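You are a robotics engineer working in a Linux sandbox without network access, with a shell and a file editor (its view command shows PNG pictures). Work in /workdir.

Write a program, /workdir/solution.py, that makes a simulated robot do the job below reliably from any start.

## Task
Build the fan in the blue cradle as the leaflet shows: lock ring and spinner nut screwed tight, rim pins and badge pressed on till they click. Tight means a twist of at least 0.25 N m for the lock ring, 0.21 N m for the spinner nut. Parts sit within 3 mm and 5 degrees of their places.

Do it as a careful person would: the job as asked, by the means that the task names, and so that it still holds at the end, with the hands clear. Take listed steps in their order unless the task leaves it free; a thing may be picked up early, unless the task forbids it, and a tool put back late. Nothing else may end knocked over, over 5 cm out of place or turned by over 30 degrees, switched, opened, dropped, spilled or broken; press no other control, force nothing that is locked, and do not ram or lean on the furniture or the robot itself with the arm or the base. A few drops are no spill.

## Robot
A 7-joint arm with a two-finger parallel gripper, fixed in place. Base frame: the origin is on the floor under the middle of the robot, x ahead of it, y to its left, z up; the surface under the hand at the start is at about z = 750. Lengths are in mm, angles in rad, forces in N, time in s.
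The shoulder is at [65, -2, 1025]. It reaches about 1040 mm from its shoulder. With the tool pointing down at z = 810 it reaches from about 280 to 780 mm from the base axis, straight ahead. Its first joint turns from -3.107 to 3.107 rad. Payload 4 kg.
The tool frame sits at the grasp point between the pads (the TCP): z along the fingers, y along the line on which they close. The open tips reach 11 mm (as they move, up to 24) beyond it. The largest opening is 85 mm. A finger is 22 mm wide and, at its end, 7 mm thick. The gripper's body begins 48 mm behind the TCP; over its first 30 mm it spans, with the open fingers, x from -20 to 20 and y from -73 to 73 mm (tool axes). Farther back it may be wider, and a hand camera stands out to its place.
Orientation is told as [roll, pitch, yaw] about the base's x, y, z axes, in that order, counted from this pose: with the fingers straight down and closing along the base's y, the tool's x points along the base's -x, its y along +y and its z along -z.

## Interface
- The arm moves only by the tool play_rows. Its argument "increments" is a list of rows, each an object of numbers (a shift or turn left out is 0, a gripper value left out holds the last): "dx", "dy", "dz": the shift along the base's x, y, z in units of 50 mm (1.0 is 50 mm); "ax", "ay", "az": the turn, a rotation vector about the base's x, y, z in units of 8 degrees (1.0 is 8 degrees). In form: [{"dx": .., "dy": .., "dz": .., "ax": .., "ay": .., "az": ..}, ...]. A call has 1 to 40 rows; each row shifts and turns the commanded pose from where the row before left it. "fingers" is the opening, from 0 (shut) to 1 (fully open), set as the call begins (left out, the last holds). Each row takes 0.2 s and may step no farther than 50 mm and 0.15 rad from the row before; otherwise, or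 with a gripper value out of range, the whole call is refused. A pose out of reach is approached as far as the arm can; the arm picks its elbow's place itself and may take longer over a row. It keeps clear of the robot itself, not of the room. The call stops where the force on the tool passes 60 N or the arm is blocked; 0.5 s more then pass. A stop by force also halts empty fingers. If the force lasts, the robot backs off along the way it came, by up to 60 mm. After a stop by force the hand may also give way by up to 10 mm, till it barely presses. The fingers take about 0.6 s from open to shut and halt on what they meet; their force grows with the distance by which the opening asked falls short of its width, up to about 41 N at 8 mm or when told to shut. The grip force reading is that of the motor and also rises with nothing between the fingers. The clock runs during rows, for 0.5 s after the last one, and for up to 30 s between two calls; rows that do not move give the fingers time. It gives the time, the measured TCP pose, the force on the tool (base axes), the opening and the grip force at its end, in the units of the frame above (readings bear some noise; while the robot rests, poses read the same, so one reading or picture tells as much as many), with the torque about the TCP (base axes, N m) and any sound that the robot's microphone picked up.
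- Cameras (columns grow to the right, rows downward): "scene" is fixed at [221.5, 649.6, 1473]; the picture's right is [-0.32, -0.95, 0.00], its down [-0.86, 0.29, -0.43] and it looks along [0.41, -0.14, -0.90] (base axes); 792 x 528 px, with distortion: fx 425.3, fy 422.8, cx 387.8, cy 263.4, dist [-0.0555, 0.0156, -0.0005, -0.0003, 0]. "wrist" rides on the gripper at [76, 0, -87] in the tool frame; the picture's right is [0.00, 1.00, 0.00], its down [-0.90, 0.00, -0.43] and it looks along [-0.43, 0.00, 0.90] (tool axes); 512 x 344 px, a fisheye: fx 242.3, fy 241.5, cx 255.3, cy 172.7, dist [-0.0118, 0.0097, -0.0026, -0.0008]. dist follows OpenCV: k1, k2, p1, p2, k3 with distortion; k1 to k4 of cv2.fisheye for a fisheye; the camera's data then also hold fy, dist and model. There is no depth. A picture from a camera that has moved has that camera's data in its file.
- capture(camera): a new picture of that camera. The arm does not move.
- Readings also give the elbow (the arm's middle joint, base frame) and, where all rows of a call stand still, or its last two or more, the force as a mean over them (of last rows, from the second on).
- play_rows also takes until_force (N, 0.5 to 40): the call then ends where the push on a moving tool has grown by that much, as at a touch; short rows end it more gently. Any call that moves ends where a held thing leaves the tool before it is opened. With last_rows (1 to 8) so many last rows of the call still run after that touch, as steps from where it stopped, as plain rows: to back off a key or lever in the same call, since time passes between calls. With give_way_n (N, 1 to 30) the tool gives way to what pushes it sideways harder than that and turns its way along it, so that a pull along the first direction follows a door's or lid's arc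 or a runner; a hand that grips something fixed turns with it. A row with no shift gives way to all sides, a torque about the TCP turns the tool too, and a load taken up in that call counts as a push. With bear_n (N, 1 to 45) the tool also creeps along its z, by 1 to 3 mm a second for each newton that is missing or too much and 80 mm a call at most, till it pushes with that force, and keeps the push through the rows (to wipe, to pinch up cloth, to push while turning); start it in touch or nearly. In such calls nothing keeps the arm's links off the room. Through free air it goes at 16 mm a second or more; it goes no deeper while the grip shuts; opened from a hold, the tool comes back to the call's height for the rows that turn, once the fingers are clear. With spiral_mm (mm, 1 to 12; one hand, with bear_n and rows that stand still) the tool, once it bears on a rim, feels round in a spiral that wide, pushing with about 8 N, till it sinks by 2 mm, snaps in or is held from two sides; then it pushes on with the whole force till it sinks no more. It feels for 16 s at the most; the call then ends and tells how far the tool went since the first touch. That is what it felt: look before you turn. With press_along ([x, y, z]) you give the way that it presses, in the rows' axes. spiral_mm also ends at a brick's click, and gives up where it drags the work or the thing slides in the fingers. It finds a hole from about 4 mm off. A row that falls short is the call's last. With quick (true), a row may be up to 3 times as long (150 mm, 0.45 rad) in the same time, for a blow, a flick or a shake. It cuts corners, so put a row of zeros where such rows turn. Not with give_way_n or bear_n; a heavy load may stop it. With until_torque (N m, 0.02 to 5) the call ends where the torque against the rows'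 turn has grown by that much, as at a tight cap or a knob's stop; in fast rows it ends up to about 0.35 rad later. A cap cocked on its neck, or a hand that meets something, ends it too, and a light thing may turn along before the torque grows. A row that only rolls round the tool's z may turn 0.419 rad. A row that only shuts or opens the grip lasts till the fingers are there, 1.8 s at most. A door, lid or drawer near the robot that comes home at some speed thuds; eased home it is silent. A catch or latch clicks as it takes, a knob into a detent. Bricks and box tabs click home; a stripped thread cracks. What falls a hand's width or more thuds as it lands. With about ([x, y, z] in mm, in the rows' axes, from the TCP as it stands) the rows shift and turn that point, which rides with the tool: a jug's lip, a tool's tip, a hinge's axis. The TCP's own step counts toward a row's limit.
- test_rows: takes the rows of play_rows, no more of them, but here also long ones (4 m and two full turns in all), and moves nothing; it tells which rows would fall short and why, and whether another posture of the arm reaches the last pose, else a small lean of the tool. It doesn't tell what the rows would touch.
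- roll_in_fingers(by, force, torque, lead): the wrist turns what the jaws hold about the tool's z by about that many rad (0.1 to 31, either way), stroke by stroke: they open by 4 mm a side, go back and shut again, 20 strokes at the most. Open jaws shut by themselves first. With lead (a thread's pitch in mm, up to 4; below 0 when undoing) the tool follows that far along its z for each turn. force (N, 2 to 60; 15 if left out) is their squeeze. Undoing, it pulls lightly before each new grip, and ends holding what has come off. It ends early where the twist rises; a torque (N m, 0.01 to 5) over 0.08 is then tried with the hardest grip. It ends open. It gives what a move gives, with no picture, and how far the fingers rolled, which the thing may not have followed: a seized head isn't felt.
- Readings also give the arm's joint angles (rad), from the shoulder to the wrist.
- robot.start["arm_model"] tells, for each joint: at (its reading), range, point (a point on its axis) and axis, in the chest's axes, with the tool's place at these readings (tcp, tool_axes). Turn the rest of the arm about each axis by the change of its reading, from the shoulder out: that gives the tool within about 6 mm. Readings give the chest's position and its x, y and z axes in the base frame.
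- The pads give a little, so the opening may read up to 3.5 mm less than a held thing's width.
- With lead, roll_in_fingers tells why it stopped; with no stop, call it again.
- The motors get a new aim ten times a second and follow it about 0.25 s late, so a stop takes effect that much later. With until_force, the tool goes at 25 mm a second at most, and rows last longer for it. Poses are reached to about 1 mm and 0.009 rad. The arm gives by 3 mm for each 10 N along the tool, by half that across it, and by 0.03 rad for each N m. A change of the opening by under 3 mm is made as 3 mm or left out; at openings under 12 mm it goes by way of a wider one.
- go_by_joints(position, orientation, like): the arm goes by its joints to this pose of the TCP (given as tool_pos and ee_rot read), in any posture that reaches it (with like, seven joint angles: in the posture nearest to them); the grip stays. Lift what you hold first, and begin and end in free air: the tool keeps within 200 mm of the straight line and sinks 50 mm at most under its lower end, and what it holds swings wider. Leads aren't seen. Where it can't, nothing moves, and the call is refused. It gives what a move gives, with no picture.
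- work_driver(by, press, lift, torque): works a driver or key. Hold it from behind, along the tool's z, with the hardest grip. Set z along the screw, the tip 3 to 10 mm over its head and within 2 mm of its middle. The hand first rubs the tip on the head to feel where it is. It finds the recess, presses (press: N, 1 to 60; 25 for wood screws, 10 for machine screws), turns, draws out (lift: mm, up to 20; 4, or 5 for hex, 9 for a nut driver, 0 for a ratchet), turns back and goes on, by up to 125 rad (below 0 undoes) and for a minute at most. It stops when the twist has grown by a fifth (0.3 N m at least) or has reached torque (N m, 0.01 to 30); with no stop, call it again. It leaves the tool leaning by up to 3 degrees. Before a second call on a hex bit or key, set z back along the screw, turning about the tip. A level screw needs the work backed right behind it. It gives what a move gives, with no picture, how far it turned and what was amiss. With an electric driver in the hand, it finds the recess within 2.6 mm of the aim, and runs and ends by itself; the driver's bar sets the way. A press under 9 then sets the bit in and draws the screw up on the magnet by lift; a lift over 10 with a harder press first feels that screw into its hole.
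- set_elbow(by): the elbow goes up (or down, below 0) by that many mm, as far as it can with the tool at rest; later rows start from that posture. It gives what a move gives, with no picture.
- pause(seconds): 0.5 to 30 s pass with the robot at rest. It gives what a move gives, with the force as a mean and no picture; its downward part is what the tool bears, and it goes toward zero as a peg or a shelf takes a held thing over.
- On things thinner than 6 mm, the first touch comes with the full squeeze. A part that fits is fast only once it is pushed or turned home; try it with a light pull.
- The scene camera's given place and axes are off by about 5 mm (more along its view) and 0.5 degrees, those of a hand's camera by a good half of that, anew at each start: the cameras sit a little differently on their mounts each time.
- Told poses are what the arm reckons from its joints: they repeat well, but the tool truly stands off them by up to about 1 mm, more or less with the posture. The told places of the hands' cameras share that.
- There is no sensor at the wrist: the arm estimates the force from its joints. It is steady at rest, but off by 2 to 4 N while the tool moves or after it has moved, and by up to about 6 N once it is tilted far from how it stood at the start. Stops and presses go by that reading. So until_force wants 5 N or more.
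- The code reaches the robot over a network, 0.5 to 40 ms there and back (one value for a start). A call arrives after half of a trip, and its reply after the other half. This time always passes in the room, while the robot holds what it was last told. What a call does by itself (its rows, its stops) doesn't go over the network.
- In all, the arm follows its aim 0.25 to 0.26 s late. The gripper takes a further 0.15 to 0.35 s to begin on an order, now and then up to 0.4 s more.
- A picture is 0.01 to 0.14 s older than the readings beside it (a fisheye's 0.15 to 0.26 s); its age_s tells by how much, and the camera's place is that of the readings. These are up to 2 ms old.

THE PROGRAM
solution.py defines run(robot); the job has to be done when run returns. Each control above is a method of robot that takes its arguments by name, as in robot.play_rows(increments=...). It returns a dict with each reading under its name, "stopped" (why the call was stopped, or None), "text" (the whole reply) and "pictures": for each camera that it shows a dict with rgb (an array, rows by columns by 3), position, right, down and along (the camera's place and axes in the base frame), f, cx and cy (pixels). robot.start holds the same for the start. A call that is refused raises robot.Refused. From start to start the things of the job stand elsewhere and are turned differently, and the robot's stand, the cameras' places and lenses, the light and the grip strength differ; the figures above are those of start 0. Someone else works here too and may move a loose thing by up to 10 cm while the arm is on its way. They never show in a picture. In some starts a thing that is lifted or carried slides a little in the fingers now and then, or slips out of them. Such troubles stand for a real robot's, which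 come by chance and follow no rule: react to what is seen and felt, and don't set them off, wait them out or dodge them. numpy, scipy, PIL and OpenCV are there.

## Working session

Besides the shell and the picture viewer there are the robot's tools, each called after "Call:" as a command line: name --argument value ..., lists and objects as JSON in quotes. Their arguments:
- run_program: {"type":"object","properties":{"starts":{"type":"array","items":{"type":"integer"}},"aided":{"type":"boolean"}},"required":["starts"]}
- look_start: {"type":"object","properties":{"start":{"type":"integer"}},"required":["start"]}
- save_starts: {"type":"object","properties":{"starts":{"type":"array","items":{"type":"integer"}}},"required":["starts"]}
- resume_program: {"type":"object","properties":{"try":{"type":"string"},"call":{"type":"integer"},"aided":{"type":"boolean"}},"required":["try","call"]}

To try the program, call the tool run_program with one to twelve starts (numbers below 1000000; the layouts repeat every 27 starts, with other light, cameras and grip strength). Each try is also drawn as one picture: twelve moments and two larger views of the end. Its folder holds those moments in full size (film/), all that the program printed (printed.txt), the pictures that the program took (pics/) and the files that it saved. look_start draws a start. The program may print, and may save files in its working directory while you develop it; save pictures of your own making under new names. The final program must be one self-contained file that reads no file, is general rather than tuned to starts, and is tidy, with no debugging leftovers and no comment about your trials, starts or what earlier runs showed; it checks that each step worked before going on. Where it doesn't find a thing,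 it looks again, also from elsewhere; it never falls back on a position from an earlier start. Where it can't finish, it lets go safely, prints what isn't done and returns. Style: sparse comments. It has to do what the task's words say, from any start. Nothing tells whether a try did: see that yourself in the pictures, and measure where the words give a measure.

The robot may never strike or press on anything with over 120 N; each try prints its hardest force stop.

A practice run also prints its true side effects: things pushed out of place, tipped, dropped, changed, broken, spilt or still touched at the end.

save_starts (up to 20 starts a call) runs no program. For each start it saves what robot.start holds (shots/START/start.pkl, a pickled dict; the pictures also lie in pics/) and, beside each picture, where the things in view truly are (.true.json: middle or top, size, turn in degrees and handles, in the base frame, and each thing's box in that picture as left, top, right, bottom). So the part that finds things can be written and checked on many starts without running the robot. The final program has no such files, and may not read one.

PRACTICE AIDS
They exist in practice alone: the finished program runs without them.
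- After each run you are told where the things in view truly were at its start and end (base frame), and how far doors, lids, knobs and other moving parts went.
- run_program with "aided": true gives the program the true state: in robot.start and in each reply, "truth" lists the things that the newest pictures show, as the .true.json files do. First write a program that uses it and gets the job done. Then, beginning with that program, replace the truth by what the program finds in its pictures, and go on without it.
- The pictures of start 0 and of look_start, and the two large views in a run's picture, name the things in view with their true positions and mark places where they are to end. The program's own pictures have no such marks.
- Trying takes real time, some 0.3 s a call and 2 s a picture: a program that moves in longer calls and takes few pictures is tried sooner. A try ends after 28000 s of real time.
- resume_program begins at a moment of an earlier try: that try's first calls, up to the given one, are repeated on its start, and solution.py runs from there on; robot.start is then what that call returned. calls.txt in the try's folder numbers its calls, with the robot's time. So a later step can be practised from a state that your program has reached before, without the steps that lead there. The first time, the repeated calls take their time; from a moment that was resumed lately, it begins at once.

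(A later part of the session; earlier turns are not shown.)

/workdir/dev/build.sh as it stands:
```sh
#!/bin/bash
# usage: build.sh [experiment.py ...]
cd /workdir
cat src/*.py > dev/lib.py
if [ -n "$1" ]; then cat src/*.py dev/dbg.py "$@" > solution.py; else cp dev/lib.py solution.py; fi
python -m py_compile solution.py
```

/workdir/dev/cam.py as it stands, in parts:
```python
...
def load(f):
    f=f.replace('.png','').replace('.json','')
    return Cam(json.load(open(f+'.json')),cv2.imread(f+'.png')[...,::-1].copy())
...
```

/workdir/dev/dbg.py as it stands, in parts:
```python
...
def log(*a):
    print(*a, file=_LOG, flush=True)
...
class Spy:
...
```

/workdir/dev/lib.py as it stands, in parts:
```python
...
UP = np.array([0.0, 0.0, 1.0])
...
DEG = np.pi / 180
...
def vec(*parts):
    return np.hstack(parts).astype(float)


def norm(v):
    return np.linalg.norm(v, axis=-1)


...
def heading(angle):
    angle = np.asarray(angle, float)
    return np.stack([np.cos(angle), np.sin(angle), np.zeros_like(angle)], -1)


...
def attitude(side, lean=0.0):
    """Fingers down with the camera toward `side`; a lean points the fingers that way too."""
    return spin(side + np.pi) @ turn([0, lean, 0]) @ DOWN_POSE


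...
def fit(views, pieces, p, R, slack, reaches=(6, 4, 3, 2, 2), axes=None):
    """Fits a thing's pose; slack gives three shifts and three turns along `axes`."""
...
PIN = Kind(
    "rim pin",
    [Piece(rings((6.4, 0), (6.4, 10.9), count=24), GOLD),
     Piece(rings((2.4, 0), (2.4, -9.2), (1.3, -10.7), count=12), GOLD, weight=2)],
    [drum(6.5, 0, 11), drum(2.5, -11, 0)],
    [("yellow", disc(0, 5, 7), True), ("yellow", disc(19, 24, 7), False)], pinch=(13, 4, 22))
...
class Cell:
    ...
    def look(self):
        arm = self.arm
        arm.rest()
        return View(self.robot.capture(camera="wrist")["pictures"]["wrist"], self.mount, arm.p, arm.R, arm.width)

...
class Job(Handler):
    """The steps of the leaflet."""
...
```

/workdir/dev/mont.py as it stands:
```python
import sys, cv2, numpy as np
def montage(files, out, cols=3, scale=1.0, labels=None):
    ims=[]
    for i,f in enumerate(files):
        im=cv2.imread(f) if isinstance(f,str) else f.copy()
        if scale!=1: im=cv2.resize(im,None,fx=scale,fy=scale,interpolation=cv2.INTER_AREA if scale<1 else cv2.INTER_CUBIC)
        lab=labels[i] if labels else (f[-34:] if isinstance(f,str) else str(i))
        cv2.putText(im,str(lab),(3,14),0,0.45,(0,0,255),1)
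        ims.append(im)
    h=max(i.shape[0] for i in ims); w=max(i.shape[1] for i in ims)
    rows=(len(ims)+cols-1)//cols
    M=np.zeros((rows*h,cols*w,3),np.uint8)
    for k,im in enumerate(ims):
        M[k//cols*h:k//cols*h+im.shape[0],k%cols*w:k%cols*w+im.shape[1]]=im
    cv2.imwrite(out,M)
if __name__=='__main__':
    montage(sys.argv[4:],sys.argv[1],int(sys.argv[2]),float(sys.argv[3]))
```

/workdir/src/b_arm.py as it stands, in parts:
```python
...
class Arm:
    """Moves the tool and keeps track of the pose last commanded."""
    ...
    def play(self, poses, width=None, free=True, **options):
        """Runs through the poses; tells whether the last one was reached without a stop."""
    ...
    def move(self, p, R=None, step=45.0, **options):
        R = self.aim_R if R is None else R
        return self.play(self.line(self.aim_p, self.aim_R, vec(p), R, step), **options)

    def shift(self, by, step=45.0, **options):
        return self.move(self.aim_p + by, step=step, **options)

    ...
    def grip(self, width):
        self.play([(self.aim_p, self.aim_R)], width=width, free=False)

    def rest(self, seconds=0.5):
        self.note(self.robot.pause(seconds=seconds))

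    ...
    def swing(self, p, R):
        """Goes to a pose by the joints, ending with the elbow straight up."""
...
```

```bash
cd /workdir/runs/021_start21; grep -A24 "s8$" log.txt | cut -c1-175 | sed 's/ m\[[^]]*\]//'; python - <<'E'
import cv2,glob,sys; sys.path.insert(0,'/workdir/dev')
from mont import montage
fs=[glob.glob(f's{n:02d}_*')[0] for n in (7,8,9,10)]
ims=[cv2.imread(f)[150:550,330:700] for f in fs]
montage(ims,'/workdir/view/a.png',4,1,fs)
E
```

```text
  fit rim pin at [120.3 -89.1  46.2] d[-0.26  0.04 -0.15] r[-0.03 -0.1   0.07] q0.90 -> s8
  #126 play23  t182.2 p[368.2, 215.2, 819.4] f[-1.6, 2.1, 3.7] w12.3 g42.5 
  #127 set_ {'by': 80} t184.0 p[368.3, 215.7, 819.0] f[-0.5, 1.3, 1.3] w12.3 g43.1 out of reach, approached as far as the arm can: row 1
  fit rack at [-169.9    0.    -0.1] d[ 0.07  0.01 -0.12] r[0. 0. 0.] q0.81 -> s9
  #130 play1  t185.8 p[367.9, 215.4, 799.7] f[-1.9, 1.8, 2.1] w12.3 g43.0 
  #131 play1  t186.6 p[368.5, 216.5, 801.1] f[-1.4, 1.9, 0.4] w12.3 g42.8 
  #132 play1  t187.3 p[369.2, 215.5, 799.9] f[-1.6, 2.2, 1.3] w12.3 g43.0 
  #133 play1  t188.0 p[367.5, 215.6, 799.9] f[-1.8, 1.9, 0.5] w12.3 g42.5 
  #134 play1  t188.8 p[369.0, 215.7, 800.6] f[-3.0, 2.8, 0.4] w12.3 g42.7 
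  #135 play1  t189.5 p[368.6, 215.9, 800.3] f[-3.2, 3.3, 0.3] w12.3 g42.7 
  #136 play7 {'until_force': 5} t191.4 p[368.3, 216.0, 792.7] f[0.5, 2.4, 1.4] w12.3 g42.5 
lower([-169.9  -85.    22.9] 4 1.50 5) -> True [0.0s]
  #137 play1 {'fingers': 0.26} t192.3 p[368.2, 215.9, 792.8] f[0.39, 1.93, 1.09] w22.5 g0.0 
  #138 play3  t193.5 p[368.1, 215.5, 833.1] f[-3.8, 1.2, 1.4] w22.5 g0.1 
  fit rim pin at [-170.  -85.   16.] d[-0.  0.  0.] r[0. 0. 0.] q0.00 -> s10
  #141 play1 {'fingers': 1.0} t196.1 p[368.1, 215.5, 832.6] f[-3.84, 1.19, 1.31] w85.2 g0.1 
  #142 play12  t199.2 p[318.1, 214.2, 960.1] f[0.9, 2.2, -0.1] w85.2 g0.1 
  #145 play15  t204.0 p[340.2, 185.7, 958.6] f[-2.7, 3.3, -1.6] w85.2 g0.0 
search(rim pin 1 rim pin@[-170.  -85.   16.]y0t0) -> (rim pin@[-170.   -49.7   11. ]y-146t180) [0.2s]
seek(rim pin@[-170.  -85.   16.]y0t0) -> None [0.2s]
Traceback (most recent call last):
  File "solution.py", line 1358, in run
    job.rack_pin(pin); truth_near(job, pin.p, 15)
    ~~~~~~~~~~~~^^^^^
  File "solution.py", line 1152, in rack_pin
```

View /workdir/view/a.png

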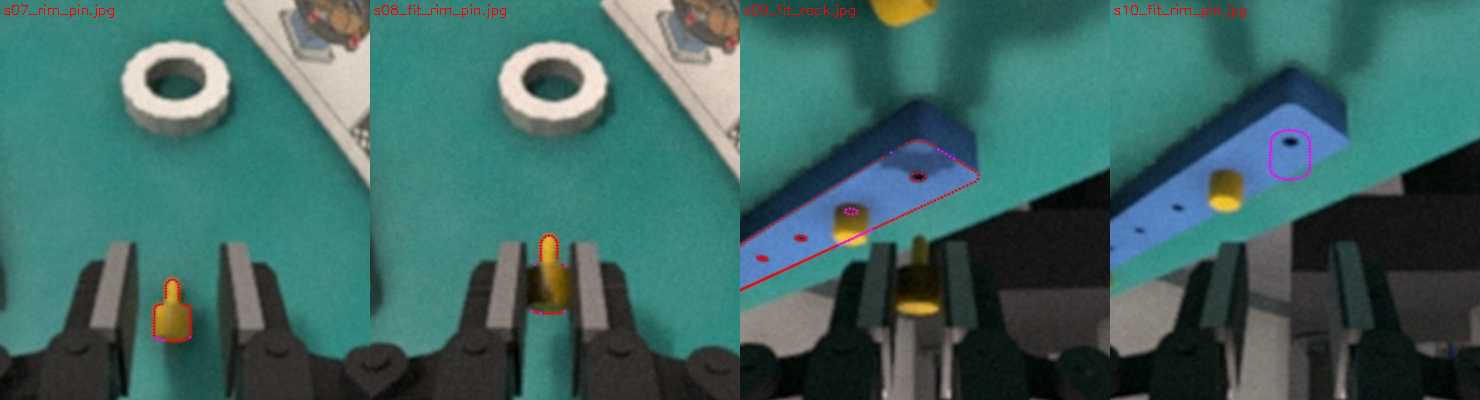

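```bash
cd /workdir && cat > dev/x9.py <<'E'
def run(robot):
    arm = Arm(robot); log(robot.test_rows(increments=[dict(dx=1.), dict(dx=20.)]))
    for pose in ((vec(368.3, 215.6, 950), attitude(15 * DEG, -35 * DEG)), (vec(480, 380, 950), attitude(60 * DEG))):
        arm.swing(*pose); p0, R = arm.p.copy(), arm.R
        def seq(name, steps, rows=1, **k):
            out = []
            for s in steps:
                a = arm.aim_p
                arm.play([(a + vec(s) * (i + 1) / rows, R) for i in range(rows)], free=False, **k); out.append(arm.p - arm.aim_p)
            log(name); log(np.array(out).T.round(1))
        seq('zero', [(0, 0, 0)] * 6)
        seq('down 2', [(0, 0, -2)] * 12)
        seq('updown', [(0, 0, 7), (0, 0, -7)] * 7, 5)
        seq('x .3', [(.3, 0, 0)] * 8 + [(-.3, 0, 0)] * 8)
        seq('y .3', [(0, .3, 0)] * 8 + [(0, -.3, 0)] * 8)
        seq('down .5', [(0, 0, -.5)] * 12)
E
dev/build.sh dev/x9.py
```

```text
(no output)
```

Call:
run_program --starts '[21]' --aided true

```text
start 21: the program ran to its end; ended at 145 s after 155 calls; force stops 0; side effects: none; picture: runs/022_start21/film.png
truly, at the start (base frame, mm): fan motor middle [298.0, 346.0, 813.0], turned 19.0 degrees; dished rear guard middle [118.0, 551.0, 772.0], turned -43.0 degrees; shaft collar middle [904.0, 226.0, 755.0], turned 165.0 degrees; small impeller middle [387.0, 646.0, 761.0], turned -51.0 degrees; small front guard middle [617.0, 38.0, 782.0], turned 89.0 degrees; lock ring middle [519.0, 516.0, 757.0], turned 34.0 degrees; spinner nut middle [457.0, 244.0, 761.0], turned 122.0 degrees; centre badge middle [402.0, 825.0, 755.0], turned -35.0 degrees; rim pin middle [562.0, 411.0, 756.0], turned 81.0 degrees; rim pin middle [469.0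, 357.0, 760.0], turned -46.0 degrees; rim pin middle [417.0, 215.0, 756.0], turned -61.0 degrees; rim pin middle [172.0, 354.0, 756.0], turned 83.0 degrees; rim pin middle [259.0, 428.0, 756.0], turned -21.0 degrees; rim pin middle [453.0, 182.0, 756.0], turned -54.0 degrees
truly, at the end (base frame, mm): fan motor middle [298.0, 346.0, 813.0], turned 19.0 degrees; dished rear guard middle [118.0, 551.0, 772.0], turned -43.0 degrees; shaft collar middle [904.0, 226.0, 755.0], turned 165.0 degrees; small impeller middle [387.0, 646.0, 761.0], turned -51.0 degrees; small front guard middle [617.0, 38.0, 782.0], turned 89.0 degrees; lock ring middle [519.0, 516.0, 757.0], turned 34.0 degrees; spinner nut middle [457.0, 244.0, 761.0], turned 122.0 degrees; centre badge middle [402.0, 825.0, 755.0], turned -35.0 degrees; rim pin middle [562.0, 411.0, 756.0], turned 81.0 degrees; rim pin middle [469.0, 357.0, 760.0], turned -46.0 degrees; rim pin middle [417.0, 215.0, 756.0], turned -61.0 degrees; rim pin middle [172.0, 354.0, 756.0], turned 83.0 degrees; rim pin middle [259.0, 428.0, 756.0], turned -21.0 degrees; rim pin middle [453.0, 182.0, 756.0], turned -54.0 degrees; leaflet middle [738.0, 521.0, 883.0], turned -42.0 degrees
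```

```bash
cd /workdir && sed -E 's/ +/ /g' runs/022_start21/log.txt | cut -c1-700
```

```text
{'stopped': None, 'text': 'would fall short: row 2 (row 2: joint 6 at its end (1 is at the shoulder); short by 882.0 mm and 0.0 rad; no clear posture reaches the last pose from here)', 'would fall short': 'row 2 (row 2: joint 6 at its end (1 is at the shoulder); short by 882.0 mm and 0.0 rad; no clear posture reaches the last pose from here)', 'truth': [{'name': 'fan motor', 'centre': [298.0, 346.0, 813.0], 'size': [56.0, 50.0, 126.0], 'yaw': 19.0, 'tilt': 0, 'foot_top_z': [750.0, 876.0]}, {'name': 'dished rear guard', 'centre': [118.0, 551.0, 772.0], 'size': [246.0, 225.0, 44.0], 'yaw': -43.0, 'tilt': 0, 'foot_top_z': [750.0, 794.0]}, {'name': 'shaft collar', 'centre': [904.0, 226.0, 755.0]
zero
[[0.1 0.1 0.1 0.1 0.1 0.1]
 [0.1 0.1 0.1 0.1 0.1 0.1]
 [0.1 0.1 0.1 0.1 0.1 0.1]]
down 2
[[ 0.1 -0.1 0. -0.1 0. 0.3 0. 0. 0.2 0.6 0.3 0.3]
 [ 0.1 0. 0. 0.2 0.1 0.4 0.1 0.4 0.4 0.2 0.4 0.4]
 [ 0. 0.1 -0.1 -0.3 0.5 0.3 -0.3 0.7 0.1 0. -0.2 -0.2]]
updown
[[-0.4 -0.3 -0.4 -0.1 -0.3 0. -0.7 0. -0.4 -0.4 0. -0.4 -0.2 -0.4]
 [ 0.1 0.1 0.2 0.5 0.3 0.7 0.3 0.6 0.4 0.3 -0.2 0.5 0.5 0.4]
 [ 0.6 0.3 -0.1 0. 0.1 0.6 0. 0.1 0.3 -0.3 0.5 0.3 0. 0. ]]
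x .3
[[-0.6 0. -0.4 -0.1 -0.4 -0.7 -0.4 -0.2 0.1 0.4 -0.6 -0.2 0.1 0.4 0.7 -0.4]
 [ 0.5 -0.4 -0.4 0.4 0.2 0.2 -0.6 0.4 0.4 0.4 0.3 0.3 0.3 0.3 0.3 0.1]
 [ 0.1 0.1 0. 0.4 0.6 0.6 0.6 0.3 0.3 0.3 0.1 0.3 0.2 0.2 0.2 0.6]]
y .3
[[-0.3 0.2 0.1 0.1 -0.7 -0.5 0.4 0.3 0.3 0.3 -0.6 -0.5 0.1 0. -0.5 -0.4]
 [-0.2 0.4 -0. -0.3 0.3 -0. 0.4 0.1 0.4 0.7 0.1 0.5 0.1 0.4 -0.3 0.2]
 [ 0.5 0.3 0.3 0.3 0.1 0.3 0.1 0.1 0.2 0.1 0.3 0.4 0.5 0.4 0. 0.1]]
down .5
[[-0.4 -0.5 -0.4 -0.6 -0.5 -0.4 -0.4 -0.6 -0.6 -0.4 -0.4 -0.5]
 [ 0.1 0.3 0.4 0.3 0.4 0.5 0.6 0.2 0.3 0.4 0.4 0.5]
 [ 0.5 0.1 0.6 0.2 0.7 0.1 0.6 0. 0.5 0.1 0.6 0.3]]
zero
[[ 0. 0. 0. 0. 0. 0. ]
 [-0.3 -0.3 -0.3 -0.4 -0.3 -0.3]
 [ 0.1 0. 0. 0.1 0. 0.1]]
down 2
[[-0.2 -0.1 0.3 0.2 0. -0.1 0. 0.1 0.1 0.2 -0.1 0.1]
 [-0.5 -0.3 -0.4 -0.5 -0.4 -0.5 -0.4 -0.2 -0.4 -0.3 -0.3 -0.2]
 [-0.2 -0.8 0.2 -0.1 -0.7 -0.8 0.2 -0.3 -0.5 -0.7 -0.6 0. ]]
updown
[[-0.5 -0.1 -0.1 0. -0.4 -0.2 -0.2 0.1 -0.3 -0.1 -0.3 0.4 0.1 0.1]
 [-0.5 -0.3 -0.5 -0.2 -0.3 -0.2 -0.2 -0.1 -0.1 -0.1 -0.2 -0.4 -0.5 -0.5]
 [ 0. -0.6 -0.5 -0.5 0.1 0.1 0.1 -0.2 0.3 -0.5 0.3 -0.2 -0.2 -0.2]]
x .3
[[-0.1 -0.4 -0.8 0.7 0.3 -0. -0.3 -0.6 -0.3 -0. 0.3 0.6 0.9 -0.3 0.1 0.4]
 [-0.5 -0.5 -0.4 -0.5 -0.4 -0.4 -0.4 -0.4 -0.4 -0.4 -0.4 -0.4 -0.4 -0.3 -0.4 -0.4]
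 [-0.1 -0.1 -0.1 0. 0. 0. 0. 0. 0. 0. 0. 0. 0. 0. 0. -0.1]]
y .3
[[ 0.4 -0.2 -0.4 0.4 0.4 0.4 0.4 0.2 0.3 0.3 0.2 0.2 0.2 -0.6 -0.6 0.4]
 [-0.7 -0.5 -0.8 -0.2 -0.6 -0.9 -1.2 0.1 0.2 -0.9 -0.4 -0.2 0.2 -0.2 0.1 -0.5]
 [-0.1 -0.1 0. 0.1 0.1 0.1 0.1 0. 0. 0.1 0.1 0. 0.1 0.1 0.1 0. ]]
down .5
[[ 0.5 0.5 0.5 0.5 0.3 0.3 0.5 0.5 0.2 0.2 0.4 0.4]
 [-0.5 -0.5 -0.5 -0.5 -0.4 -0.4 -0.6 -0.6 -0.5 -0.5 -0.5 -0.5]
 [-0.1 0.3 -0.5 -0.1 -0.4 0. -0.7 -0.2 -0.5 -0.1 -0.4 0. ]]
```

```bash
cd /workdir && cat > dev/x10.py <<'E'
def run(robot):
    spy = Spy(robot, 136)
    def see(tag):
        robot.pause(seconds=.5); r = robot.capture(camera='wrist')
        cv2.imwrite(tag + '.png', cv2.resize(r['pictures']['wrist']['rgb'][130:280, 180:330, ::-1], None, fx=2.5, fy=2.5, interpolation=cv2.INTER_CUBIC))
        log(tag, [(t['centre'], t['yaw'], t['tilt'], t['foot_top_z']) for t in r['truth'] if t['name'] == 'rim pin' and norm(vec(t['centre'][:2]) - [350, 216]) < 30])
    see('a_in')
    spy.play_rows(increments=[{}], fingers=22 / 85); see('b_open')
    spy.play_rows(increments=[dict(dz=.1)]); see('c_up')
    spy.play_rows(increments=[dict(dz=.35)] * 2); see('d_up')
E
dev/build.sh dev/x10.py; sed -n '135,138p' runs/021_start21/calls.txt | cut -c1-150
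```

```text
135 189.5 s play_rows
136 191.4 s play_rows
137 192.3 s play_rows
138 193.5 s play_rows
```

Call:
resume_program --try "021_start21" --call 136 --aided true

```text
start 21: the program ran to its end; ended at 199 s after 11 calls; force stops 0; side effects: none; picture: runs/023_start21/film.png
truly, at the start (base frame, mm): fan motor middle [298.0, 346.0, 813.0], turned 19.0 degrees; dished rear guard middle [118.0, 551.0, 772.0], turned -43.0 degrees; shaft collar middle [904.0, 226.0, 755.0], turned 165.0 degrees; small impeller middle [387.0, 646.0, 761.0], turned -51.0 degrees; small front guard middle [617.0, 38.0, 782.0], turned 89.0 degrees; lock ring middle [519.0, 516.0, 757.0], turned 34.0 degrees; spinner nut middle [457.0, 244.0, 761.0], turned 122.0 degrees; centre badge middle [402.0, 825.0, 755.0], turned -35.0 degrees; rim pin middle [562.0, 411.0, 756.0], turned 81.0 degrees; rim pin middle [469.0, 357.0, 760.0], turned -46.0 degrees; rim pin middle [417.0, 215.0, 756.0], turned -61.0 degrees; rim pin middle [172.0, 354.0, 756.0], turned 83.0 degrees; rim pin middle [259.0, 428.0, 756.0], turned -21.0 degrees; rim pin middle [453.0, 182.0, 756.0], turned -54.0 degrees
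truly, at the end (base frame, mm): fan motor middle [298.0, 346.0, 813.0], turned 19.0 degrees; dished rear guard middle [118.0, 551.0, 772.0], turned -43.0 degrees; shaft collar middle [904.0, 226.0, 755.0], turned 165.0 degrees; small impeller middle [387.0, 646.0, 761.0], turned -51.0 degrees; small front guard middle [617.0, 38.0, 782.0], turned 89.0 degrees; lock ring middle [519.0, 516.0, 757.0], turned 34.0 degrees; spinner nut middle [457.0, 244.0, 761.0], turned 122.0 degrees; centre badge middle [402.0, 825.0, 755.0], turned -35.0 degrees; rim pin middle [350.0, 216.0, 766.0], turned 17.0 degrees; rim pin middle [326.0, 239.0, 766.0], turned 30.0 degrees; rim pin middle [417.0, 215.0, 756.0], turned -61.0 degrees; rim pin middle [172.0, 354.0, 756.0], turned 83.0 degrees; rim pin middle [259.0, 428.0, 756.0], turned -21.0 degrees; rim pin middle [453.0, 182.0, 756.0], turned -54.0 degrees
```

```bash
cd /workdir/runs/023_start21 && cat log.txt | cut -c1-200; python /workdir/dev/mont.py /workdir/view/a.png 4 1 a_in.png b_open.png c_up.png d_up.png
```

```text
a_in [([350.0, 216.0, 772.0], 14.0, 1, [761.0, 783.0])]
  #137 play1 {'fingers': 0.26} t193.6 p[368.5, 215.9, 792.9] f[0.41, 2.4, 1.42] m[-0.1, -0.11, 0.35] w22.5 g0.1 
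b_open [([350.0, 216.0, 766.0], 17.0, 0, [755.0, 777.0])]
  #138 play1  t195.4 p[368.4, 215.9, 797.5] f[0.9, 2.3, 0.2] m[-0.04, 0.08, 0.25] w22.5 g0.1 
c_up [([350.0, 216.0, 766.0], 17.0, 0, [755.0, 777.0])]
  #139 play2  t197.4 p[368.0, 215.7, 833.2] f[-1.8, 1.6, 0.3] m[0.08, -0.3, 0.26] w22.5 g0.0 
d_up [([350.0, 216.0, 766.0], 17.0, 0, [755.0, 777.0])]
```

View /workdir/view/a.png

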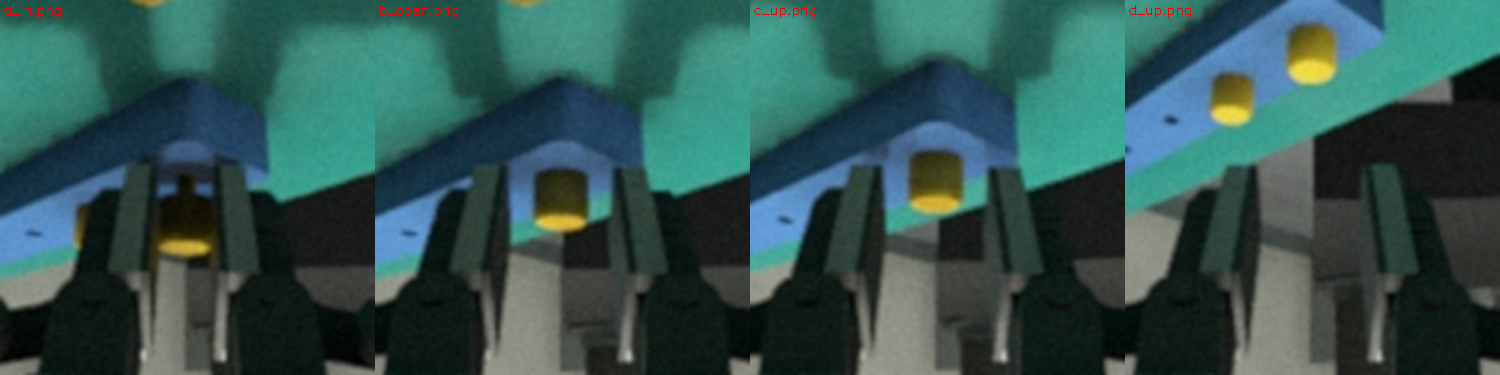

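```bash
cd /workdir && cat > dev/x10.py <<'E'
def run(robot):
    spy = Spy(robot, 137)
    for k in range(3):
        r = robot.capture(camera='wrist'); robot.pause(seconds=.5)
        log([(t['centre'], t['yaw'], t['tilt']) for t in r['truth'] if t['name'] == 'rim pin'])
E
dev/build.sh dev/x10.py
```

```text
(no output)
```

Call:
resume_program --try "021_start21" --call 137 --aided true

```text
start 21: the program ran to its end; ended at 196 s after 6 calls; force stops 0; side effects: none; picture: runs/024_start21/film.png
truly, at the start (base frame, mm): fan motor middle [298.0, 346.0, 813.0], turned 19.0 degrees; dished rear guard middle [118.0, 551.0, 772.0], turned -43.0 degrees; shaft collar middle [904.0, 226.0, 755.0], turned 165.0 degrees; small impeller middle [387.0, 646.0, 761.0], turned -51.0 degrees; small front guard middle [617.0, 38.0, 782.0], turned 89.0 degrees; lock ring middle [519.0, 516.0, 757.0], turned 34.0 degrees; spinner nut middle [457.0, 244.0, 761.0], turned 122.0 degrees; centre badge middle [402.0, 825.0, 755.0], turned -35.0 degrees; rim pin middle [562.0, 411.0, 756.0], turned 81.0 degrees; rim pin middle [469.0, 357.0, 760.0], turned -46.0 degrees; rim pin middle [417.0, 215.0, 756.0], turned -61.0 degrees; rim pin middle [172.0, 354.0, 756.0], turned 83.0 degrees; rim pin middle [259.0, 428.0, 756.0], turned -21.0 degrees; rim pin middle [453.0, 182.0, 756.0], turned -54.0 degrees
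truly, at the end (base frame, mm): fan motor middle [298.0, 346.0, 813.0], turned 19.0 degrees; dished rear guard middle [118.0, 551.0, 772.0], turned -43.0 degrees; shaft collar middle [904.0, 226.0, 755.0], turned 165.0 degrees; small impeller middle [387.0, 646.0, 761.0], turned -51.0 degrees; small front guard middle [617.0, 38.0, 782.0], turned 89.0 degrees; lock ring middle [519.0, 516.0, 757.0], turned 34.0 degrees; spinner nut middle [457.0, 244.0, 761.0], turned 122.0 degrees; centre badge middle [402.0, 825.0, 755.0], turned -35.0 degrees; rim pin middle [552.0, 203.0, 757.0], turned -81.0 degrees; rim pin middle [326.0, 239.0, 766.0], turned 30.0 degrees; rim pin middle [417.0, 215.0, 756.0], turned -61.0 degrees; rim pin middle [172.0, 354.0, 756.0], turned 83.0 degrees; rim pin middle [259.0, 428.0, 756.0], turned -21.0 degrees; rim pin middle [453.0, 182.0, 756.0], turned -54.0 degrees
```

```bash
cd /workdir/runs/024_start21 && cat log.txt | cut -c1-200
```

```text
[([551.0, 211.0, 760.0], -77.0, 71), ([326.0, 239.0, 766.0], 30.0, 0), ([417.0, 215.0, 756.0], -61.0, 90), ([172.0, 354.0, 756.0], 83.0, 90), ([259.0, 428.0, 756.0], -21.0, 90), ([453.0, 182.0, 756.0]
[([552.0, 203.0, 757.0], -81.0, 90), ([326.0, 239.0, 766.0], 30.0, 0), ([417.0, 215.0, 756.0], -61.0, 90), ([172.0, 354.0, 756.0], 83.0, 90), ([259.0, 428.0, 756.0], -21.0, 90), ([453.0, 182.0, 756.0]
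[([552.0, 203.0, 757.0], -81.0, 90), ([326.0, 239.0, 766.0], 30.0, 0), ([417.0, 215.0, 756.0], -61.0, 90), ([172.0, 354.0, 756.0], 83.0, 90), ([259.0, 428.0, 756.0], -21.0, 90), ([453.0, 182.0, 756.0]
```

```bash
cd /workdir && cat > dev/x10.py <<'E'
def run(robot):
    robot.start['arm_model'] = _pk.load(open('/workdir/shots/21/start.pkl', 'rb'))['arm_model']
    arm = Arm(robot); rng = np.random.default_rng(0)
    robot.pause(seconds=.5); robot.capture(camera='wrist'); arm.grip(22); arm.rest()
    C = vec(350.3, 216, 766); hole = arm.p + arm.R @ vec(-8.3, 0, 22) ; hole[2] = 766; log(hole)
    def state():
        r = robot.capture(camera='wrist')
        t = [t for t in r['truth'] if t['name'] == 'rim pin' and norm(vec(t['centre'][:2]) - C[:2]) < 15]
        return (t[0]['centre'][2], t[0]['tilt']) if t else None
    arm.shift(30 * UP)
    job = Job(robot); job.arm = arm; job.mount = np.array([1.3, 1.21, -.5, .00273, .00006, .00949])
    hole = fit([job.look()], PIN.pieces[:1], C, np.eye(3), (2, 2, 0, 0, 0, 0))[0]; log(hole)
    for lean, corner, side_load in ((0, 0, 0), (0, 0, .8), (-22, 1, 0), (-22, 1, .8)):
        R = attitude(15 * DEG, lean * DEG)
        p = hole + 4 * UP - R @ vec(0, 0, 24.1) if not corner else hole + 8.8 * UP - R @ vec(-11, 0, 24.1) - 5 * heading(15 * DEG)
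        arm.move(p + 30 * UP, R); arm.move(p, R, step=8); out = []
        for k in range(14):
            arm.grip(0); w = arm.width; d = side_load * heading(rng.uniform(0, 7))
            arm.move(p + 6 * UP + d, R, step=3, free=False); arm.grip(22); s = state(); out.append((w, s))
            if s is None: log(lean, corner, side_load, out); return
            arm.move(p, R, step=3, free=False)
        log(lean, corner, side_load, out); arm.shift(30 * UP)
E
dev/build.sh dev/x10.py
```

```text
(no output)
```

Call:
resume_program --try "021_start21" --call 136 --aided true

```text
start 21: the program ran to its end; ended at 232 s after 48 calls; force stops 0; side effects: none; picture: runs/025_start21/film.png
truly, at the start (base frame, mm): fan motor middle [298.0, 346.0, 813.0], turned 19.0 degrees; dished rear guard middle [118.0, 551.0, 772.0], turned -43.0 degrees; shaft collar middle [904.0, 226.0, 755.0], turned 165.0 degrees; small impeller middle [387.0, 646.0, 761.0], turned -51.0 degrees; small front guard middle [617.0, 38.0, 782.0], turned 89.0 degrees; lock ring middle [519.0, 516.0, 757.0], turned 34.0 degrees; spinner nut middle [457.0, 244.0, 761.0], turned 122.0 degrees; centre badge middle [402.0, 825.0, 755.0], turned -35.0 degrees; rim pin middle [562.0, 411.0, 756.0], turned 81.0 degrees; rim pin middle [469.0, 357.0, 760.0], turned -46.0 degrees; rim pin middle [417.0, 215.0, 756.0], turned -61.0 degrees; rim pin middle [172.0, 354.0, 756.0], turned 83.0 degrees; rim pin middle [259.0, 428.0, 756.0], turned -21.0 degrees; rim pin middle [453.0, 182.0, 756.0], turned -54.0 degrees
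truly, at the end (base frame, mm): fan motor middle [298.0, 346.0, 813.0], turned 19.0 degrees; dished rear guard middle [118.0, 551.0, 772.0], turned -43.0 degrees; shaft collar middle [904.0, 226.0, 755.0], turned 165.0 degrees; small impeller middle [387.0, 646.0, 761.0], turned -51.0 degrees; small front guard middle [617.0, 38.0, 782.0], turned 89.0 degrees; lock ring middle [519.0, 516.0, 757.0], turned 34.0 degrees; spinner nut middle [457.0, 244.0, 761.0], turned 122.0 degrees; centre badge middle [402.0, 825.0, 755.0], turned -35.0 degrees; rim pin middle [378.0, 255.0, 757.0], turned -41.0 degrees; rim pin middle [326.0, 239.0, 766.0], turned 30.0 degrees; rim pin middle [417.0, 215.0, 756.0], turned -61.0 degrees; rim pin middle [172.0, 354.0, 756.0], turned 83.0 degrees; rim pin middle [259.0, 428.0, 756.0], turned -21.0 degrees; rim pin middle [453.0, 182.0, 756.0], turned -54.0 degrees
```

```bash
cd /workdir/runs/025_start21 && sed 's/\.0,/,/g; s/, /,/g' log.txt | cut -c1-400
```

```text
[349.05 215.97 766.  ]
[349.24 215.72 766.  ]
0 0 0 [(12.9,(766,0)),(12.9,(766,0)),(12.3,(766,0)),(12.3,(766,0)),(12.3,(768,14)),(12.9,(766,0)),(12.3,(766,0)),(12.3,None)]
```

```bash
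cd /workdir && wc -l src/* && cat src/a_geom.py src/b_arm.py
```

```text
   67 src/a_geom.py
  160 src/b_arm.py
  263 src/c_view.py
  210 src/d_parts.py
  213 src/e_cell.py
  182 src/f_hands.py
  138 src/g_job.py
 1233 total
"""Builds the desk fan in the blue cradle, step by step as the leaflet shows."""
import functools

import cv2
import numpy as np
from scipy import ndimage
from scipy.spatial.transform import Rotation

UP = np.array([0.0, 0.0, 1.0])
DOWN_POSE = np.diag([-1.0, 1.0, -1.0])
LENS = np.array([76.0, 0.0, -87.0])
DEG = np.pi / 180
BENCH = 750.0


class Trouble(Exception):
    """A step did not go as planned."""


# ---------------------------------------------------------------- geometry

def vec(*parts):
    return np.hstack(parts).astype(float)


def norm(v):
    return np.linalg.norm(v, axis=-1)


def unit(v):
    return v / np.maximum(norm(v), 1e-9)[..., None]


def wrap(angle, period=2 * np.pi):
    return (angle + period / 2) % period - period / 2


def heading(angle):
    angle = np.asarray(angle, float)
    return np.stack([np.cos(angle), np.sin(angle), np.zeros_like(angle)], -1)


def bearing(v):
    return np.arctan2(v[1], v[0])


def turn(rotvec):
    return cv2.Rodrigues(np.asarray(rotvec, float))[0]


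def rotvec(matrix):
    return Rotation.from_matrix(matrix).as_rotvec()


def spin(angle):
    c, s = np.cos(angle), np.sin(angle)
    return np.array([[c, -s, 0], [s, c, 0], [0, 0, 1.0]])


def attitude(side, lean=0.0):
    """Fingers down with the camera toward `side`; a lean points the fingers that way too."""
    return spin(side + np.pi) @ turn([0, lean, 0]) @ DOWN_POSE


def tip_reach(width):
    """How far the fingertips reach beyond the TCP at this opening."""
    return np.sqrt(57.5 ** 2 - (37 - (85 - width) / 2) ** 2) - 33.4


# ---------------------------------------------------------------- the arm

class Arm:
    """Moves the tool and keeps track of the pose last commanded."""

    def __init__(self, robot):
        self.robot = robot
        model, chest = robot.start["arm_model"], vec(robot.start["chest position"])
        points = np.array(model["point"])
        self.shoulder = chest + vec(points[0, :2], points[1, 2])
        self.links = [norm(points[3] - points[1]), norm(points[5] - points[3]), norm(model["tcp"] - points[5])]
        self.longest = sum(self.links[:2]) - 8
        self.opening = 85.0
        self.heard = ""
        self.note(robot.start)
        self.resync()

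    def note(self, reply):
        self.reply = reply
        self.p = vec(reply["tool_pos"])
        self.R = Rotation.from_euler("xyz", reply["ee_rot"]).as_matrix() @ DOWN_POSE
        self.force = vec(reply.get("mean force", reply["force"]))
        self.width = reply["width"]
        self.heard += reply["text"]
        return reply

    def resync(self):
        self.aim_p, self.aim_R, self.samples = self.p.copy(), self.R.copy(), 1

    @staticmethod
    def rows(p, R, poses):
        rows = []
        for q, Q in poses:
            step = vec((q - p) / 50, rotvec(Q @ R.T) / (8 * DEG))
            rows.append(dict(zip(("dx", "dy", "dz", "ax", "ay", "az"), map(float, step))))
            p, R = q, Q
        return rows

    def play(self, poses, width=None, free=True, **options):
        """Runs through the poses; tells whether the last one was reached without a stop."""
        if width is not None:
            self.opening = float(np.clip(width, 0, 85))
            options["fingers"] = self.opening / 85
        for i in range(0, len(poses), 40):
            part = poses[i:i + 40]
            reply = self.note(self.robot.play_rows(increments=self.rows(self.aim_p, self.aim_R, part), **options))
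            if reply["stopped"] or "out of reach" in reply["text"] or "bear_n" in options:
                self.resync()
                return False
            self.aim_p, self.aim_R = part[-1]
        miss = self.p - self.aim_p
        if free and norm(miss) > 4:
            self.resync()
            return False
        if free:
            self.samples += 1
            share = max(1 / self.samples, 0.1)
            self.aim_p = self.aim_p + share * miss
            self.aim_R = turn(share * rotvec(self.R @ self.aim_R.T)) @ self.aim_R
        return True

    @staticmethod
    def line(p, R, q, Q, step=45.0):
        swing = rotvec(Q @ R.T)
        count = int(max(1, np.ceil(norm(q - p) / step), np.ceil(norm(swing) / 0.14)))
        return [(p + (q - p) * t, turn(swing * t) @ R) for t in np.arange(1, count + 1) / count]

    def move(self, p, R=None, step=45.0, **options):
        R = self.aim_R if R is None else R
        return self.play(self.line(self.aim_p, self.aim_R, vec(p), R, step), **options)

    def shift(self, by, step=45.0, **options):
        return self.move(self.aim_p + by, step=step, **options)

    def settle(self, p, R=None, within=0.45, tries=5):
        """Goes to a pose nearby and corrects till the readings agree."""
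        R = self.aim_R if R is None else R
        self.move(p, R, step=20)
        for i in range(tries):
            if norm((self.p - p)[:2]) < within and abs(self.p[2] - p[2]) < 2 * within:
                break
            self.move(self.aim_p + 0.9 * 0.8 ** i * (p - self.p), R, free=False)

    def feel(self, by, force=6.0, step=2.0):
        """Moves till something is touched; tells whether it was."""
        by = vec(by)
        return not self.shift(by, step=max(step, norm(by) / 39), until_force=force, free=False)

    def grip(self, width):
        self.play([(self.aim_p, self.aim_R)], width=width, free=False)

    def rest(self, seconds=0.5):
        self.note(self.robot.pause(seconds=seconds))

    def span(self, p, R):
        return norm(p - self.links[2] * R[:, 2] - self.shoulder)

    def posture(self, p, R):
        """The joint angles for a pose with the elbow straight up, and the wrist's distance."""
        upper, fore, hand = self.links
        d = p - hand * R[:, 2] - self.shoulder
        span = norm(d)
        out = unit(vec(d[:2], 0))
        rise = np.arcsin(d[2] / span) + np.arccos(np.clip((upper ** 2 + span ** 2 - fore ** 2) / (2 * upper * span), -1, 1))
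        along = unit(d - upper * (np.cos(rise) * out + np.sin(rise) * UP))
        hinge = np.cross(UP, out)
        under = np.cross(hinge, along)
        roll = wrap(np.arctan2(R[:, 2] @ hinge, R[:, 2] @ under), np.pi)
        bend = np.arctan2(R[:, 2] @ (np.cos(roll) * under + np.sin(roll) * hinge), R[:, 2] @ along)
        axis = np.cos(roll) * hinge - np.sin(roll) * under
        twist = np.arctan2(axis @ R[:, 0], -axis @ R[:, 1])
        return vec(bearing(out), np.pi / 2 - rise, 0, rise - np.arctan2(along[2], along @ out), -roll, bend, twist), span

    def ease(self, p, R):
        """How comfortably a pose is reached: below 0 it is not, 1 is plenty."""
        q, span = self.posture(p, R)
        unflipped = (q[5] * np.cos(q[4]) - 0.2 * abs(q[5] * np.sin(q[4])) + 0.06) / 0.25
        return min(1.0, (sum(self.links[:2]) - 10 - span) / 40, (span - 238) / 40,
                   (1.98 - abs(q[5])) / 0.2, (2.85 - abs(q[6])) / 0.3, unflipped)

    def swing(self, p, R):
        """Goes to a pose by the joints, ending with the elbow straight up."""
        angles = Rotation.from_matrix(R @ DOWN_POSE).as_euler("xyz")
        try:
            reply = self.note(self.robot.go_by_joints(position=p.tolist(), orientation=angles.tolist(),
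                                                      like=self.posture(p, R)[0].tolist()))
        except self.robot.Refused:
            return False
        self.resync()
        return not reply["stopped"] and norm(self.p - p) < 5

    def polar(self, p, R, roll=None):
        d = p - self.shoulder
        azimuth = bearing(d)
        local = spin(-azimuth) @ R
        axis = np.cross(-UP, local[:, 2])
        lean = unit(axis) * np.arctan2(norm(axis), -local[2, 2])
        roll = self.posture(p, R)[0][6] if roll is None else roll
        return vec(azimuth, norm(d[:2]), p[2], lean[:2], roll + wrap(bearing((turn(-lean) @ local)[:, 0]) - roll))

    def from_polar(self, c):
        p = vec(self.shoulder[:2], c[2]) + c[1] * heading(c[0])
        return p, spin(c[0]) @ turn(vec(c[3:5], 0)) @ attitude(c[5])

    def arc(self, a, b, step=45.0):
        """Poses from a to b, both as polar() gives them, round the robot's base."""
        d = b - a
        length = norm(vec(d[0] * max(a[1], b[1]), d[1:3]))
        swing = abs(d[0] + d[5]) + norm(d[3:5]) + abs(d[0]) * max(norm(a[3:5]), norm(b[3:5]))
        count = int(np.ceil(max(length / step, swing / 0.135) - 1e-3))
        return [self.from_polar(a + d * t / count) for t in range(1, count + 1)]

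    def raise_elbow(self):
        """Undoes the elbow's drift to the side."""
        wrist = self.p - self.links[2] * self.R[:, 2] - self.shoulder
        if abs((self.reply["elbow"] - self.shoulder) @ unit(np.cross(UP, wrist))) > 45:
            self.note(self.robot.set_elbow(by=80))
            self.resync()
```

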